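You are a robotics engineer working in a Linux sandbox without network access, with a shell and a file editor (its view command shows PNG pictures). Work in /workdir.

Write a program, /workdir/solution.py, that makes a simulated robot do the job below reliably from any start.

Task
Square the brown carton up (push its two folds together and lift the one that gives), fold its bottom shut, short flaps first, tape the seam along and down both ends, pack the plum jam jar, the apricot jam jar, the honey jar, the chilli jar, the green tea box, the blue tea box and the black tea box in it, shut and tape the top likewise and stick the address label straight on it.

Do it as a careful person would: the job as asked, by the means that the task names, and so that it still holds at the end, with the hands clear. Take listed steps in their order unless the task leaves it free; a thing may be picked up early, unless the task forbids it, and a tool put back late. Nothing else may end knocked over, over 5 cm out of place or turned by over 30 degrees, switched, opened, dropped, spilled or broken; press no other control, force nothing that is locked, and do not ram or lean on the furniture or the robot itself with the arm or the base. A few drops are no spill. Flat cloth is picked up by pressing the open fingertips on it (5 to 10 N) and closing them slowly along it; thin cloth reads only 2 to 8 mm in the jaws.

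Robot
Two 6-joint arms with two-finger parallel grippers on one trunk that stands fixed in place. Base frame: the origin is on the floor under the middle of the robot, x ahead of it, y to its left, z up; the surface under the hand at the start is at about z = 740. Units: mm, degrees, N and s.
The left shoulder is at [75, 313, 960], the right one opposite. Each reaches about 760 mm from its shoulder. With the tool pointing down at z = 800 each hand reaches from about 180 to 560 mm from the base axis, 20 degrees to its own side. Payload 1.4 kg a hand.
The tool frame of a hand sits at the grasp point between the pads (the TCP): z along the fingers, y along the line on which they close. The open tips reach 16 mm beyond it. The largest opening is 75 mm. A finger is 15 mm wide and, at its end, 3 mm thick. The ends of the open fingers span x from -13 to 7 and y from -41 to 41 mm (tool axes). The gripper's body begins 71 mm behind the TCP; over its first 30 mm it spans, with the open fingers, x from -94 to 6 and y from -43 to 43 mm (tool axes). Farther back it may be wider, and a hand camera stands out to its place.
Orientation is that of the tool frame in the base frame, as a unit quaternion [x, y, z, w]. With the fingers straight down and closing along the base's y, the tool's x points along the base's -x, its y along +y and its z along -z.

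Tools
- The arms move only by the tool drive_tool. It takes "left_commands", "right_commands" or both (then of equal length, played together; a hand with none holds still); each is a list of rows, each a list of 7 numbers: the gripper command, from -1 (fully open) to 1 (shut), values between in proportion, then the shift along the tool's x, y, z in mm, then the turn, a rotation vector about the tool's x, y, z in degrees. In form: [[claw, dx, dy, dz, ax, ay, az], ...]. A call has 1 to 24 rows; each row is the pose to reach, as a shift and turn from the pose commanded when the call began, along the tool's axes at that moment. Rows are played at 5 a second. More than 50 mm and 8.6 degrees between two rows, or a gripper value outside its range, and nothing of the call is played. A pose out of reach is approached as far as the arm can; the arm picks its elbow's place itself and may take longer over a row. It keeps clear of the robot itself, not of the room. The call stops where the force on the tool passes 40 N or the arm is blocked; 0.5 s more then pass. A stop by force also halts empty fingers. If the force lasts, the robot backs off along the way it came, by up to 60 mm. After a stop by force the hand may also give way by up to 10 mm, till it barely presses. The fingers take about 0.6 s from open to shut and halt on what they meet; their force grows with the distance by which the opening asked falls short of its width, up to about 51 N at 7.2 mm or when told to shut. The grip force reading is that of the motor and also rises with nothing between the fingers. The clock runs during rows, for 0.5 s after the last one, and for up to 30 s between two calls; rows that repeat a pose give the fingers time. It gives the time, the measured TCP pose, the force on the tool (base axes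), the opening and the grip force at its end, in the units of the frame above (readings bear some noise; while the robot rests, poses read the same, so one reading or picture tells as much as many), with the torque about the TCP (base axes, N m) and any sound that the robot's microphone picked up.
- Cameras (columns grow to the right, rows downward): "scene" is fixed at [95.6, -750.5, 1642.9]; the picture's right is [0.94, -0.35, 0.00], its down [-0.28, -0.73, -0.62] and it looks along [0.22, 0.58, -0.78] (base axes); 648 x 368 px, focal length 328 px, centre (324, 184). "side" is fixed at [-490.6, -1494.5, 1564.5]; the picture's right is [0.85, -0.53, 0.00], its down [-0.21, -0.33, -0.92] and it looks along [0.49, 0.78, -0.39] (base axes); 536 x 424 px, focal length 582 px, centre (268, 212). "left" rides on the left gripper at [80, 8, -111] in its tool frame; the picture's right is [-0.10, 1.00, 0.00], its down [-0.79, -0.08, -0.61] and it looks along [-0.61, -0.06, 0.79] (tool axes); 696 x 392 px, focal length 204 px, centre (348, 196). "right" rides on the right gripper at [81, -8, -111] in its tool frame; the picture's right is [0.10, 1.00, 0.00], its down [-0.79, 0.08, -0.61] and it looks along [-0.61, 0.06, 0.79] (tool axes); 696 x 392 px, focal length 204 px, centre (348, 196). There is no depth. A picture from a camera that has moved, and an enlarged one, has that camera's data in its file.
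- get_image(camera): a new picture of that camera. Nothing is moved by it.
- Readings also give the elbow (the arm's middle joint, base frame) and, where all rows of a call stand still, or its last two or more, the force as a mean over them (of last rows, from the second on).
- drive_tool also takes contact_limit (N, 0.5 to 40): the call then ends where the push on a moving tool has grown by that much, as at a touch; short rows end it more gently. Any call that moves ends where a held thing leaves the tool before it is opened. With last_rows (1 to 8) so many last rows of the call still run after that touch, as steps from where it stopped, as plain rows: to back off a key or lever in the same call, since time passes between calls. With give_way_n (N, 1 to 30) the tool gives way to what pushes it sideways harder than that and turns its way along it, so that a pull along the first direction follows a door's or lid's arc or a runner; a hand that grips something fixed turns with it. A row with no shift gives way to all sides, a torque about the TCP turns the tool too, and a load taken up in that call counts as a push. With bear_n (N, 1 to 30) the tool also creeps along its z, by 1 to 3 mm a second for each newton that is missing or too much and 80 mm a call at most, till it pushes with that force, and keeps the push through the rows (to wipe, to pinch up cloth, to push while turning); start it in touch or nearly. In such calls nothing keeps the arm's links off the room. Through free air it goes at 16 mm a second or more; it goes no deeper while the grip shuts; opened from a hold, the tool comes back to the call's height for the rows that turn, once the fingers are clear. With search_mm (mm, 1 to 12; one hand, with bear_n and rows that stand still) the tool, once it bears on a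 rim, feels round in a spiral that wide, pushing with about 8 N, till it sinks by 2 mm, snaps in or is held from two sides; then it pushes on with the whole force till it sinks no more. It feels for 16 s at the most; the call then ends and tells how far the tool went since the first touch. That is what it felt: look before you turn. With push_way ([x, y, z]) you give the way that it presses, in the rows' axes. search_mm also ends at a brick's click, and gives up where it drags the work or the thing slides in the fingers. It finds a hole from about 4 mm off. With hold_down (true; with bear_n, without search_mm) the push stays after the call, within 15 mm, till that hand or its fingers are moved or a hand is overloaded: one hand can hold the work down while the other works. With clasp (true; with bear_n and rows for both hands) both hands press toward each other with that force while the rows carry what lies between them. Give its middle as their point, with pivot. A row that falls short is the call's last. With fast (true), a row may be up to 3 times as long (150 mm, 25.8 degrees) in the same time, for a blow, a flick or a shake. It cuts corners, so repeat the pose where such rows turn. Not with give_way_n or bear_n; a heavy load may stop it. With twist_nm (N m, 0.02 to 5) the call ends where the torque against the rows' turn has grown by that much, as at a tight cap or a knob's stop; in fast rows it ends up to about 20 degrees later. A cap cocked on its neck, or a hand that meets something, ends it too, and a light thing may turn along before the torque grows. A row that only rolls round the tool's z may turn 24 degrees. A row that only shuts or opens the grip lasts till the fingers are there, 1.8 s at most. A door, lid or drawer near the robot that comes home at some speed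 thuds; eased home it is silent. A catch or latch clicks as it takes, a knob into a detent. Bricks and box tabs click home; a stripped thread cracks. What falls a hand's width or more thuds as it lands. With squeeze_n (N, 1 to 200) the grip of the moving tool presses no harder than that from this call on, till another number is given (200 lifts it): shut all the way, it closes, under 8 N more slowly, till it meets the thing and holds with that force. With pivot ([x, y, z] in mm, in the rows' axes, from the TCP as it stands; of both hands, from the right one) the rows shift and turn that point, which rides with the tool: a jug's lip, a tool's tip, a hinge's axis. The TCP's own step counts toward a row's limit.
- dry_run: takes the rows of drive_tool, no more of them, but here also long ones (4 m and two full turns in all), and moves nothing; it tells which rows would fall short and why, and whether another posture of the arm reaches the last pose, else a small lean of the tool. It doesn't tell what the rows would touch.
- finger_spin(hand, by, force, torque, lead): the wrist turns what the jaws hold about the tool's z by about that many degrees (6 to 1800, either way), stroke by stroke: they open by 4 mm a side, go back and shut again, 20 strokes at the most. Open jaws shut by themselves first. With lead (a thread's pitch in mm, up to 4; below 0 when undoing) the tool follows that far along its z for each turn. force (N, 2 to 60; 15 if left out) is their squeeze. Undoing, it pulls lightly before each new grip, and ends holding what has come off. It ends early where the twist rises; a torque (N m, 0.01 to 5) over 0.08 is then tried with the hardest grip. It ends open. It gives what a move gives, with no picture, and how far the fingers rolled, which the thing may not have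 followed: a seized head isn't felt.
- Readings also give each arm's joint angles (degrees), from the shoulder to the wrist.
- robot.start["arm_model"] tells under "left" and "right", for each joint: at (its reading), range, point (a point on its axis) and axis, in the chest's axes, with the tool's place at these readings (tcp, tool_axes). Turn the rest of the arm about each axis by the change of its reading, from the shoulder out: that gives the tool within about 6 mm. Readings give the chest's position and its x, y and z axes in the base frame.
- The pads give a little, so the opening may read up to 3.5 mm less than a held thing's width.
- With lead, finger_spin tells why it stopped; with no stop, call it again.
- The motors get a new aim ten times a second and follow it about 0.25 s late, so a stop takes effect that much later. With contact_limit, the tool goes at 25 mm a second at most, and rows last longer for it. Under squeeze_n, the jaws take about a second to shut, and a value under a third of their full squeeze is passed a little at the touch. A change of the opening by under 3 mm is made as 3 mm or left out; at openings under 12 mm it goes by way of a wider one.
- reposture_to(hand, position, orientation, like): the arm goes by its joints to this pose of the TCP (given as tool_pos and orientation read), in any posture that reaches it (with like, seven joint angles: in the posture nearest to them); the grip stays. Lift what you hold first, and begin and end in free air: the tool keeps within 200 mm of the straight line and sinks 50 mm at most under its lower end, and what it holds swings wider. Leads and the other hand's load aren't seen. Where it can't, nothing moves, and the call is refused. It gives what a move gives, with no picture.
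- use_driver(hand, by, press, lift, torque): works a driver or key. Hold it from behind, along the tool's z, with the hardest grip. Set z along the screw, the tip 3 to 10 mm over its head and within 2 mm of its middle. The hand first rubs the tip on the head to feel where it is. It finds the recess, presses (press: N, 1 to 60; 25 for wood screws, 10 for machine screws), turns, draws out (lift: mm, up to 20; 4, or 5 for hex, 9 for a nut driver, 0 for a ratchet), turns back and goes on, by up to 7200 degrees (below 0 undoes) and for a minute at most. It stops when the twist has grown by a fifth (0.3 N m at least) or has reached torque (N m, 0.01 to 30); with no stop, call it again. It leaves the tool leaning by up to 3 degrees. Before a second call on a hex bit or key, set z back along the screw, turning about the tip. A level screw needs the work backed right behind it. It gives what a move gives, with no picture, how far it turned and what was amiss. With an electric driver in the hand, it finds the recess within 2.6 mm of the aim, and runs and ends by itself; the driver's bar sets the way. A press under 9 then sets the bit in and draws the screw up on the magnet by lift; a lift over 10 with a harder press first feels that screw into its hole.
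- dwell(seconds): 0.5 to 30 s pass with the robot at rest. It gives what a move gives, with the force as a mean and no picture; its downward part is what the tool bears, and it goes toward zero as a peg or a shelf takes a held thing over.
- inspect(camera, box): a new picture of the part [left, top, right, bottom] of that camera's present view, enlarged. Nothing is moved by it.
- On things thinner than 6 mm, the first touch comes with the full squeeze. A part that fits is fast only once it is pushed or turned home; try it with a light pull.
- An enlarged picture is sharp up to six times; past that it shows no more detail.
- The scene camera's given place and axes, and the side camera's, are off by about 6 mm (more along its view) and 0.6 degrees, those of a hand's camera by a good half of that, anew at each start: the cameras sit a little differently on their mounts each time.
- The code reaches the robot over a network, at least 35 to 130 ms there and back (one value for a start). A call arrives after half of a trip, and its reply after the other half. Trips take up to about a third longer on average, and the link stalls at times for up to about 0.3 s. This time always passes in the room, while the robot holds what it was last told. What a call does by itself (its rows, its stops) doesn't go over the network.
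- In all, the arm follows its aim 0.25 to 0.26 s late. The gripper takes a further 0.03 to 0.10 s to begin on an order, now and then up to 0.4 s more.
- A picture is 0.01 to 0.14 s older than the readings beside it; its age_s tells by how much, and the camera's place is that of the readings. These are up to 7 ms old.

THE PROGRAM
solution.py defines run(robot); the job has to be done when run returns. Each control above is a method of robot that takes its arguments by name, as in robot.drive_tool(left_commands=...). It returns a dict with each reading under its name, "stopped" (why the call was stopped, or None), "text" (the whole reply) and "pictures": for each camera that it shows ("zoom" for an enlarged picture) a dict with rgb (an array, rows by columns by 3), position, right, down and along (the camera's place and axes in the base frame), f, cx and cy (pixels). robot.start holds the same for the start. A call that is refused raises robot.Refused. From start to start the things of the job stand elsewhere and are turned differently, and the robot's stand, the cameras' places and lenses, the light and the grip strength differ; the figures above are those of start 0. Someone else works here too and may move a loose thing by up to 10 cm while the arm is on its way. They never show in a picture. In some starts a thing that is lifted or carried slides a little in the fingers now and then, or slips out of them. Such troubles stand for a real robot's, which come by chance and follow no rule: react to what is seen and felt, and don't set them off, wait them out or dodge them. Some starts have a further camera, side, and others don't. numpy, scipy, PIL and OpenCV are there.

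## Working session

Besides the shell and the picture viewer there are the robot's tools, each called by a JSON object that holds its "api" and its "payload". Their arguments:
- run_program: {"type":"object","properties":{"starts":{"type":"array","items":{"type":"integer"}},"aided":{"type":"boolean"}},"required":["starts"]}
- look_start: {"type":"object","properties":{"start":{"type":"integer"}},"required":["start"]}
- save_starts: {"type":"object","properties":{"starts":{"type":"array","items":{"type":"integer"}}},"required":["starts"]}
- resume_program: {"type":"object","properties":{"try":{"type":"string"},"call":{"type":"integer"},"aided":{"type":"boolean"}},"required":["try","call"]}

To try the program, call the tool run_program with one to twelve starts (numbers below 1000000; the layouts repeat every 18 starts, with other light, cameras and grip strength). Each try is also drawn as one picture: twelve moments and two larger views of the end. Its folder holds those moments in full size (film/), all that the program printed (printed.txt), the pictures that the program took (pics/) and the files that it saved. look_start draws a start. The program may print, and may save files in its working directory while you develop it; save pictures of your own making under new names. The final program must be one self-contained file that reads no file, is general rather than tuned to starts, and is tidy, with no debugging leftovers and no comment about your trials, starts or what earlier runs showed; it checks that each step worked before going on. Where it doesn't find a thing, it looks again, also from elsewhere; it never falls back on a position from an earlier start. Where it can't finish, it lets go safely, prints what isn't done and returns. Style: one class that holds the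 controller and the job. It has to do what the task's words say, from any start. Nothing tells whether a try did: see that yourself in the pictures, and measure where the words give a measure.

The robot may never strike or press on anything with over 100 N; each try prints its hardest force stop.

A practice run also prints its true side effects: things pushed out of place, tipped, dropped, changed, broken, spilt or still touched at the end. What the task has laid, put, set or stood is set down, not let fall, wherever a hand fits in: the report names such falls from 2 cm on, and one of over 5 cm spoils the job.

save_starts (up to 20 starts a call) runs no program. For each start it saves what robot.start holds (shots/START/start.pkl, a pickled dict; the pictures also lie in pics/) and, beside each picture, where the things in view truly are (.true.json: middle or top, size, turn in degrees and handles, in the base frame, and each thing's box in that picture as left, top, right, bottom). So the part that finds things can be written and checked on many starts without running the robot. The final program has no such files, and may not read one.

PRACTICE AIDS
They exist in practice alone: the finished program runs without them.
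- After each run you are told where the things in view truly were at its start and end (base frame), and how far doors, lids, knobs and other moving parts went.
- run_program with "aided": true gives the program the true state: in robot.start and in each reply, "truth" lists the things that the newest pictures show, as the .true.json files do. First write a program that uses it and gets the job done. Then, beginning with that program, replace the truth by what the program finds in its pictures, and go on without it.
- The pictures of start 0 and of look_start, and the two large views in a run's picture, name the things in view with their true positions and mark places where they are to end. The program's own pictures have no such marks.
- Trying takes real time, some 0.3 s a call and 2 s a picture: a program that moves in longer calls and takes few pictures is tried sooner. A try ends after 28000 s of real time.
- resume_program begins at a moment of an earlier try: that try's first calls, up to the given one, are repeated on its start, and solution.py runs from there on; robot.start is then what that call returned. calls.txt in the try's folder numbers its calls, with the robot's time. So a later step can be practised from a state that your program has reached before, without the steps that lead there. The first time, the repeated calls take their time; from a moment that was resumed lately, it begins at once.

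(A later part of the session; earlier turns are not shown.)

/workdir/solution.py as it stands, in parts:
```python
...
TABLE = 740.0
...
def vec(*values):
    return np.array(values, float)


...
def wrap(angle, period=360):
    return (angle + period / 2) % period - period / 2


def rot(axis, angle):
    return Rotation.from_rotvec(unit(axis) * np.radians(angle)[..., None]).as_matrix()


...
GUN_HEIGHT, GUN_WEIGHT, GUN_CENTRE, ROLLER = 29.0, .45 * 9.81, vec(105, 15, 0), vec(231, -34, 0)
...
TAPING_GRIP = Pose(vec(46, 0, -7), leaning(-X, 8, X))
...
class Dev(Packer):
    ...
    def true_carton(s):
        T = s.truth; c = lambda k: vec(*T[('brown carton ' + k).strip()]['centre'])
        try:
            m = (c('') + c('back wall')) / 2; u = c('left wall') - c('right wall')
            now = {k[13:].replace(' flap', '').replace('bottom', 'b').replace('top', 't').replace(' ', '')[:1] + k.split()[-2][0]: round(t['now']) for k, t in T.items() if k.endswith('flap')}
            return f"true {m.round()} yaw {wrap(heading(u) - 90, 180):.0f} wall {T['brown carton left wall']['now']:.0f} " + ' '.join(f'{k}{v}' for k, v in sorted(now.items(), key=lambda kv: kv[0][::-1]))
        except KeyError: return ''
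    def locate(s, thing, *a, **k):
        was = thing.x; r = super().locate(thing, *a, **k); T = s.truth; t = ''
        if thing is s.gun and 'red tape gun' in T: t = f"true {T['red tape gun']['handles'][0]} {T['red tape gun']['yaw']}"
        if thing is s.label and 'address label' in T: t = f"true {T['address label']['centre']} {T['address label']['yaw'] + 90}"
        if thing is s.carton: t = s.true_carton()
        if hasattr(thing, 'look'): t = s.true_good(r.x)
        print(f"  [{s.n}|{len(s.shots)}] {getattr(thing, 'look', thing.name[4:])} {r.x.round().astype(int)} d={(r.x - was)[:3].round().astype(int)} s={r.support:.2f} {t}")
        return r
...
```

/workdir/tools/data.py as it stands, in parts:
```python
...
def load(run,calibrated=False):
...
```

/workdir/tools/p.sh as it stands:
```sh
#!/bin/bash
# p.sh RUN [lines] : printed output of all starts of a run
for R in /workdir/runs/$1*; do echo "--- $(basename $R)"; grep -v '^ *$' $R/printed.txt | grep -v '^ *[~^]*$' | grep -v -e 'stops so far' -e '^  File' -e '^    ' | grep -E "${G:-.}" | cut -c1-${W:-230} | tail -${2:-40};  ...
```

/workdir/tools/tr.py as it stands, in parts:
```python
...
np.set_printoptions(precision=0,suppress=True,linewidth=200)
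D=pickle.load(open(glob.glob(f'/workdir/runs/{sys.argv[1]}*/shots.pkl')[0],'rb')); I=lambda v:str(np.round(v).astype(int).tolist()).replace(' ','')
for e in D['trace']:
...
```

```bash
cd /workdir; W=200 tools/p.sh 071_start48 17; W=200 tools/p.sh 071_start52 20;  W=200 tools/p.sh 071_start51 16
```

```text
--- 071_start48
  [175|47] carton [453 -58   1   1  -2   2  -6   4] d=[-2 -3  1] s=0.75 true [458. -58. 828.] yaw -1 wall 92 bb0 fb0 lb0 rb0 bt-1 ft0 lt1 rt0
  [190|49] carton [419 -56   9   1   1   0   0   3] d=[ 4 -1 -1] s=0.78 true [421. -58. 876.] yaw 10 wall 88 bb0 fb0 lb0 rb0 bt-1 ft0 lt1 rt0
== standing it bottom up: n=190 t=391 shots=49
  [206|51] carton [420 -59  11  -3  74  66   3   0] d=[ 1 -2  2] s=0.80 true [422. -62. 876.] yaw 10 wall 88 bb0 fb0 lb74 rb68 bt-1 ft0 lt1 rt0
  [246|53] carton [416 -69  53  -2  91  91  94  90] d=[-9 -4 -1] s=0.72 true [419. -74. 876.] yaw 51 wall 88 bb90 fb90 lb90 rb90 bt-1 ft0 lt1 rt0
== folding the bottom: n=246 t=534 shots=53
  [250|54] tape gun [ 533 -379  -81] d=[-2 -7  0] s=0.73 true [538.0, -378.0, 769.0] -81.0
  ## 273 heard: snap
  [292|56] carton [414 -73  52  -2  92  91  94  99] d=[-2 -4 -2] s=0.83 true [418. -76. 876.] yaw 51 wall 88 bb90 fb90 lb90 rb90 bt-1 ft2 lt1 rt0
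== taping the bottom: n=292 t=644 shots=56
  [306|58] carton [372 -47  93   0   0   0   0   0] d=[-76   3   3] s=0.61 true [376. -51. 864.] yaw 55 wall 88 bb90 fb90 lb90 rb90 bt0 ft1 lt1 rt0
  [321|60] carton [482 -53  89   0  -2   0   1 -15] d=[67 -3 -1] s=0.64 true [415. -52. 864.] yaw -80 wall 88 bb90 fb90 lb90 rb90 bt0 ft1 lt1 rt1
== turning it upright: n=321 t=704 shots=60
Traceback (most recent call last):
RuntimeError: the carton is not to be seen
[365] FAIL t=803 l p=[ 295.8  321.1 1019.1] e=[ 0.8  1.1 -0.9] r=[-0.2 -0.1  0.1] F=[1.  0.1 1.9] w=0.0 q=[ -5  -7 100  72  88  -5]
[365] FAIL t=803 r p=[ 295.5 -319.7 1019.9] e=[ 0.5  0.3 -0.1] r=[ 0.3 -0.5 -0.1] F=[1.1 0.6 1.1] w=0.0 q=[ -4  -7 101  75  91  -5]
--- 071_start52
[217] trouble t=455 r p=[ 413.3 -145.1  763. ] e=[-5.1  1.1 -1.4] r=[0.3 1.  0.4] F=[ 1.2 -2.6  0.2] w=0.0 q=[ 25  31 121   3  93   5]
  [241|63] carton [387  67  15] d=[-7  6 -3] s=0.84 true [382.  60. 747.] yaw 14 wall 2 bb1 fb0 lb0 rb0 bt0 ft0 lt0 rt0
  [263|65] carton [412  35  16   4   0  -1  -1   1] d=[15  3  1] s=0.82 true [404.  30. 828.] yaw 15 wall 94 bb0 fb0 lb0 rb0 bt0 ft0 lt0 rt0
== squaring the carton up: n=263 t=584 shots=65
  [277|67] carton [454 -56   0  -8  -1  -2  -6   2] d=[-1 -1  0] s=0.92 true [448. -62. 828.] yaw -0 wall 82 bb0 fb0 lb0 rb0 bt0 ft0 lt0 rt0
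  [292|69] carton [414 -55  15  -7   0   0  -1   3] d=[-1  0  5] s=0.88 true [407. -62. 876.] yaw 14 wall 83 bb0 fb0 lb0 rb0 bt0 ft0 lt0 rt0
== standing it bottom up: n=292 t=648 shots=69
  [312|71] carton [417 -54  10   2  -1   0  -1   3] d=[2 1 0] s=0.90 true [408. -60. 876.] yaw 9 wall 92 bb0 fb0 lb1 rb0 bt0 ft0 lt0 rt0
  [328|73] carton [416 -57  10   0  70  64  -1   3] d=[-1 -2  0] s=0.78 true [408. -62. 876.] yaw 9 wall 90 bb0 fb0 lb73 rb69 bt0 ft0 lt0 rt0
  [369|75] carton [421 -55  56   1  90  91  92  90] d=[-4 10  2] s=0.73 true [416. -62. 876.] yaw 55 wall 90 bb90 fb90 lb90 rb90 bt0 ft0 lt0 rt0
== folding the bottom: n=369 t=830 shots=75
  [372|76] tape gun [ 259 -331  -91] d=[ 0 -1 -1] s=0.77 true [258.0, -331.0, 769.0] -92.0
  ## 400 heard: snap
  [420|78] carton [424 -64  56   1  90  90  91  86] d=[ 4 -9  0] s=0.86 true [416. -70. 876.] yaw 55 wall 91 bb53 fb53 lb88 rb88 bt0 ft2 lt0 rt0
== taping the bottom: n=420 t=960 shots=78
  [434|80] carton [454 -48  91   0   1   1  -6  -1] d=[6 2 1] s=0.81 true [446. -56. 864.] yaw 39 wall 90 bb51 fb52 lb87 rb87 bt-1 ft1 lt0 rt0
Traceback (most recent call last):
RuntimeError: the carton is not to be seen
[476] FAIL t=1089 l p=[ 293.   320.9 1020.1] e=[-2.   0.9  0.1] r=[0.2 0.3 0.4] F=[1.2 0.4 0.7] w=0.0 q=[-5 -4 98 79 88 -2]
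[476] FAIL t=1089 r p=[ 290.2 -320.4 1020.3] e=[-4.8 -0.4  0.3] r=[-0.4  0.8 -0.2] F=[ 1.6 -0.5  1. ] w=0.0 q=[ -4  -9 102  77  92  -6]
--- 071_start51
  [120|39] carton [455 -18   0] d=[-2 -2  0] s=0.83 true [463. -15. 747.] yaw 0 wall 2 bb0 fb0 lb0 rb0 bt0 ft0 lt0 rt0
  [140|41] carton [475 -57   2   0  -1   1   0   0] d=[20 -2  1] s=0.90 true [479. -55. 828.] yaw 1 wall 90 bb0 fb0 lb0 rb0 bt0 ft0 lt0 rt0
== squaring the carton up: n=140 t=303 shots=41
  [155|43] carton [418 -55  13  -4   0  -2   2   2] d=[3 0 3] s=0.77 true [423. -56. 876.] yaw 13 wall 86 bb0 fb0 lb0 rb0 bt0 ft0 lt0 rt0
== standing it bottom up: n=155 t=335 shots=43
  [175|45] carton [419 -53  10   3   0   0   1  -1] d=[4 2 0] s=0.91 true [422. -54. 876.] yaw 10 wall 93 bb0 fb0 lb1 rb0 bt0 ft0 lt0 rt0
  [190|47] carton [418 -55   9   1  74  74  -1   2] d=[-1 -2 -1] s=0.74 true [422. -54. 876.] yaw 10 wall 90 bb0 fb0 lb76 rb74 bt0 ft0 lt0 rt0
  [231|49] carton [415 -58  57  -1  90  89  84  94] d=[-10   7   3] s=0.87 true [423. -58. 876.] yaw 57 wall 88 bb90 fb90 lb90 rb90 bt0 ft0 lt0 rt0
== folding the bottom: n=231 t=509 shots=49
  [233|50] tape gun [ 344 -416   41] d=[-1  0 -1] s=0.80 true [347.0, -419.0, 769.0] 41.0
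  [281|52] carton [370 -47  48  -2  89  88  87  91] d=[-44  11  -9] s=0.73 true [376. -48. 876.] yaw 48 wall 90 bb53 fb53 lb88 rb88 bt0 ft1 lt0 rt0
== taping the bottom: n=281 t=623 shots=52
Traceback (most recent call last):
RuntimeError: the carton is not to be seen
[324] FAIL t=722 l p=[ 294.9  321.3 1020.1] e=[-0.1  1.3  0.1] r=[ 0.  -0.3  0. ] F=[ 1.8 -1.   1.3] w=0.0 q=[ -4 -10 104  71  90  -1]
[324] FAIL t=722 r p=[ 295.2 -320.5 1021.2] e=[ 0.2 -0.5  1.2] r=[-0.3 -0.4  0.2] F=[ 1.1 -0.4  1.5] w=0.0 q=[ -3  -5 100  76  91  -7]
```

```bash
cd /workdir; cat > tools/tp.py <<'E'
"""tp.py RUN [which] : tape stroke trace, roller in the true carton frame"""
import sys,pickle,glob; sys.path.insert(0,'/workdir')
from solution import *
I=lambda v:str(np.round(v).astype(int).tolist()).replace(' ','')
f=glob.glob(f'/workdir/runs/{sys.argv[1]}*/shots.pkl')[0]; D=pickle.load(open(f,'rb')); T={}; P=(ROLLER-TAPING_GRIP.p)@TAPING_GRIP.R
for e in D['trace']:
    T.update(e['truth']); w=e['where']
    if '/tape:' in w and e['site'] is not None and e['site'][1]==float(sys.argv[2] if len(sys.argv)>2 else 187) and 'right' in e['moved']:
        x,h=e['site']; R=rot(Z,x[2]); L=lambda p:(vec(*p)-(x[0],x[1],TABLE+h))@R; a=e['arms']['right']
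        o=f"{e['n']} aim{I(L(a['aim'][0]+a['aim'][1]@P)[1:])} roll{I(L(a['p']+a['R']@P))} F{I(vec(*a['F'])@R)} w{a['w']:.1f}"
        g=e['truth'].get('red tape gun')
        if g and 'handles' in g: o+=f" hdl{I((vec(*g['handles'][0])-a['p'])@a['R'])} c{I((vec(*g['centre'])-a['p'])@a['R'])}"
        end='bottom' if h>150 else 'top'
        c=e['truth'].get('brown carton'); o+=f" | fw{I(L(c['centre'])[:2])} y{wrap(c['yaw']+90-x[2],180):.0f} t{c['tilt']}" if c else ''
        o+=' '+' '.join(f"{T[f'brown carton {k} {end} flap']['now']:.0f}" for k in('front','back')); print(o)
E
for s in 48 51 52; do echo $s; python3 tools/tp.py 071_start$s; done
```

```text
48
258 aim[-150,-46] roll[-2,-146,-53] F[2,-3,-4] w21.8 hdl[-55,-1,-12] c[38,-19,3] | fw[-89,0] y-2 t90 90 90
260 aim[-130,-10] roll[0,-133,-17] F[0,-8,-6] w21.8 hdl[-55,-3,-13] c[38,-23,1] | fw[-89,0] y-2 t90 90 90
261 aim[-130,-5] roll[0,-136,-12] F[0,-3,-7] w21.8 hdl[-54,-1,-13] c[37,-20,2] | fw[-89,0] y-2 t90 90 90
262 aim[-130,0] roll[0,-135,-4] F[-1,-3,-6] w21.8 hdl[-55,-1,-12] c[38,-20,2] | fw[-89,0] y-2 t90 90 90
263 aim[-130,5] roll[2,-130,3] F[0,-2,-5] w21.8 hdl[-54,-1,-13] c[37,-19,2] | fw[-89,0] y-2 t90 90 90
264 aim[-130,10] roll[0,-111,9] F[0,0,-6] w21.8 hdl[-55,0,-12] c[37,-18,2] | fw[-89,0] y-2 t90 90 90
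265 aim[-110,14] roll[-2,-109,7] F[0,0,1] w21.8 hdl[-56,1,-13] c[36,-19,2] | fw[-89,0] y-2 t90 90 90
266 aim[-15,14] roll[-3,-23,7] F[1,-2,4] w21.8 hdl[-56,-1,-12] c[37,-20,2] | fw[-89,0] y-2 t90 90 90
269 aim[108,14] roll[-2,75,9] F[0,0,4] w21.8 hdl[-51,0,-11] c[41,-19,4] | fw[-91,0] y-2 t90 90 90
270 aim[108,14] roll[-3,105,10] F[0,-1,2] w21.8 hdl[-51,2,-10] c[41,-17,5] | fw[-91,0] y-2 t90 90 90
271 aim[134,-10] roll[1,135,-12] F[-1,0,-3] w21.8 hdl[-51,5,-9] c[41,-14,6] | fw[-91,0] y-2 t90 90 90
272 aim[131,-46] roll[-1,125,-44] F[0,6,-2] w21.8 hdl[-53,6,-9] c[39,-13,6] | fw[-91,0] y-2 t90 90 90
273 aim[131,-46] roll[5,131,-40] F[-1,5,-4] w21.8 hdl[-51,5,-10] c[42,-12,5] | fw[-91,0] y-2 t90 90 90
274 aim[180,-50] roll[-3,179,-55] F[-2,-2,-4] w21.8 hdl[-50,4,-9] c[43,-14,6] | fw[-91,0] y-2 t90 90 90
275 aim[-170,50] roll[-1,-90,48] F[-2,2,-7] w21.8 hdl[-54,1,-13] c[39,-15,2] | fw[-91,0] y-2 t90 90 90
276 aim[-170,50] roll[-3,-172,50] F[-1,4,-6] w21.8 hdl[-53,2,-13] c[40,-15,2] | fw[-91,0] y-2 t90 90 90
51
243 aim[-150,-46] roll[-1,-146,-53] F[2,-3,-4] w21.8 hdl[-46,-5,-16] c[45,-22,6] | fw[-82,-6] y0 t90 90 90
246 aim[-130,-10] roll[1,-133,-18] F[-1,-8,-7] w21.8 hdl[-46,-8,-17] c[45,-26,5] | fw[-82,-6] y0 t90 90 90
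247 aim[-130,-5] roll[0,-137,-13] F[-1,-3,-5] w21.8 hdl[-46,-6,-16] c[45,-23,6] | fw[-82,-6] y0 t90 90 90
248 aim[-130,0] roll[1,-136,-7] F[-1,-2,-7] w21.8 hdl[-45,-6,-16] c[46,-23,6] | fw[-82,-6] y0 t90 90 90
249 aim[-130,5] roll[1,-137,-2] F[-1,-2,-6] w21.8 hdl[-45,-6,-16] c[45,-24,6] | fw[-82,-6] y0 t90 90 90
250 aim[-130,10] roll[3,-132,9] F[0,-3,-6] w21.8 hdl[-45,-5,-16] c[45,-23,6] | fw[-82,-6] y0 t90 90 90
251 aim[-130,15] roll[3,-127,14] F[0,-1,-4] w21.8 hdl[-46,-5,-16] c[45,-23,5] | fw[-82,-6] y0 t90 90 90
252 aim[-130,20] roll[-1,-107,16] F[0,1,-6] w21.8 hdl[-46,-5,-17] c[44,-23,6] | fw[-82,-6] y0 t90 90 90
253 aim[-110,14] roll[0,-109,14] F[2,-2,3] w21.8 hdl[-48,-4,-16] c[42,-22,6] | fw[-82,-6] y0 t90 90 90
254 aim[-15,14] roll[-1,-26,13] F[0,-2,4] w21.8 hdl[-49,-3,-16] c[42,-22,7] | fw[-82,-6] y0 t90 90 90
257 aim[108,14] roll[-2,74,12] F[0,-2,4] w21.8 hdl[-46,-3,-15] c[44,-20,8] | fw[-85,-5] y0 t90 53 90
258 aim[108,14] roll[-2,106,13] F[0,-1,3] w21.8 hdl[-46,0,-15] c[45,-20,7] | fw[-85,-5] y0 t90 53 90
259 aim[134,-10] roll[0,134,-10] F[0,0,-2] w21.8 hdl[-46,2,-15] c[45,-15,8] | fw[-85,-5] y0 t90 53 90
260 aim[131,-46] roll[-6,120,-45] F[0,5,-2] w21.8 hdl[-47,3,-16] c[43,-13,8] | fw[-85,-17] y0 t90 53 90
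261 aim[131,-46] roll[0,125,-43] F[-1,5,-5] w21.8 hdl[-45,2,-15] c[46,-14,8] | fw[-85,-17] y0 t90 53 90
262 aim[180,-50] roll[-4,178,-53] F[-2,-2,-5] w21.8 hdl[-44,1,-14] c[47,-17,8] | fw[-86,-17] y0 t90 53 90
263 aim[-170,50] roll[0,-92,49] F[-2,2,-7] w21.8 hdl[-46,-4,-16] c[45,-20,6] | fw[-86,-17] y0 t90 53 90
264 aim[-170,50] roll[-2,-170,54] F[-2,4,-6] w21.8 hdl[-46,-4,-17] c[45,-20,6] | fw[-86,-17] y0 t90 53 90
52
383 aim[-150,-46] roll[0,-148,-50] F[1,-3,-4] w21.8 hdl[-43,4,-27] c[48,-11,-7] | fw[-96,2] y-1 t90 90 90
386 aim[-130,-10] roll[2,-139,-14] F[0,-7,-6] w21.8 hdl[-43,2,-28] c[48,-15,-8] | fw[-96,2] y-1 t90 90 90
387 aim[-130,-5] roll[2,-142,-10] F[0,-4,-6] w21.8 hdl[-43,3,-27] c[49,-12,-7] | fw[-96,2] y-1 t90 90 90
388 aim[-130,0] roll[2,-142,-4] F[0,-3,-6] w21.8 hdl[-43,4,-27] c[48,-13,-7] | fw[-96,2] y-1 t90 90 90
389 aim[-130,5] roll[3,-142,-1] F[0,-4,-6] w21.8 hdl[-43,4,-27] c[49,-13,-7] | fw[-96,2] y-1 t90 90 90
390 aim[-130,10] roll[5,-134,12] F[-1,-2,-5] w21.8 hdl[-43,4,-26] c[48,-12,-6] | fw[-96,2] y-1 t90 90 90
391 aim[-130,15] roll[3,-110,16] F[0,-1,-4] w21.8 hdl[-43,4,-27] c[48,-11,-6] | fw[-96,2] y-1 t90 90 90
392 aim[-110,14] roll[2,-110,14] F[2,-2,4] w21.8 hdl[-46,6,-27] c[46,-10,-6] | fw[-96,2] y-1 t90 90 90
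393 aim[-15,14] roll[2,-29,14] F[1,-3,6] w21.8 hdl[-47,6,-28] c[45,-12,-7] | fw[-96,2] y-1 t90 90 90
396 aim[108,14] roll[2,71,16] F[1,-2,3] w21.8 hdl[-47,6,-28] c[44,-11,-7] | fw[-99,1] y-1 t90 53 90
397 aim[108,14] roll[-3,99,17] F[-2,0,4] w21.8 hdl[-47,8,-28] c[44,-10,-8] | fw[-99,1] y-1 t90 53 90
398 aim[134,-10] roll[0,136,-9] F[0,0,-2] w21.8 hdl[-47,12,-28] c[44,-5,-7] | fw[-99,1] y-1 t90 53 90
399 aim[131,-46] roll[-5,121,-44] F[0,4,-3] w21.8 hdl[-49,11,-29] c[42,-6,-7] | fw[-99,-6] y-1 t90 53 90
400 aim[131,-46] roll[1,124,-43] F[0,2,-6] w21.8 hdl[-46,12,-27] c[46,-4,-6] | fw[-99,-6] y-1 t90 53 90
401 aim[180,-50] roll[-2,181,-52] F[-1,-3,-4] w21.8 hdl[-44,11,-28] c[48,-5,-7] | fw[-99,-6] y-1 t90 53 90
402 aim[-170,50] roll[-1,-91,49] F[-2,1,-6] w21.8 hdl[-44,6,-27] c[47,-8,-6] | fw[-100,-7] y-1 t90 53 90
403 aim[-170,50] roll[-1,-171,53] F[-2,3,-6] w21.8 hdl[-45,6,-27] c[47,-9,-7] | fw[-100,-7] y-1 t90 53 90
```

```bash
cd /workdir; wc -l src/*.py
```

```text
  205 src/a_geometry.py
  168 src/b_image.py
  107 src/b_shapes.py
  147 src/b_work.py
  297 src/c_motion.py
   74 src/d_views.py
   80 src/dev.py
  156 src/e_sight.py
  204 src/f_goods.py
  239 src/g_carton.py
   99 src/h_tape.py
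   42 src/i_label.py
   72 src/j_job.py
    4 src/z_run.py
 1894 total
```

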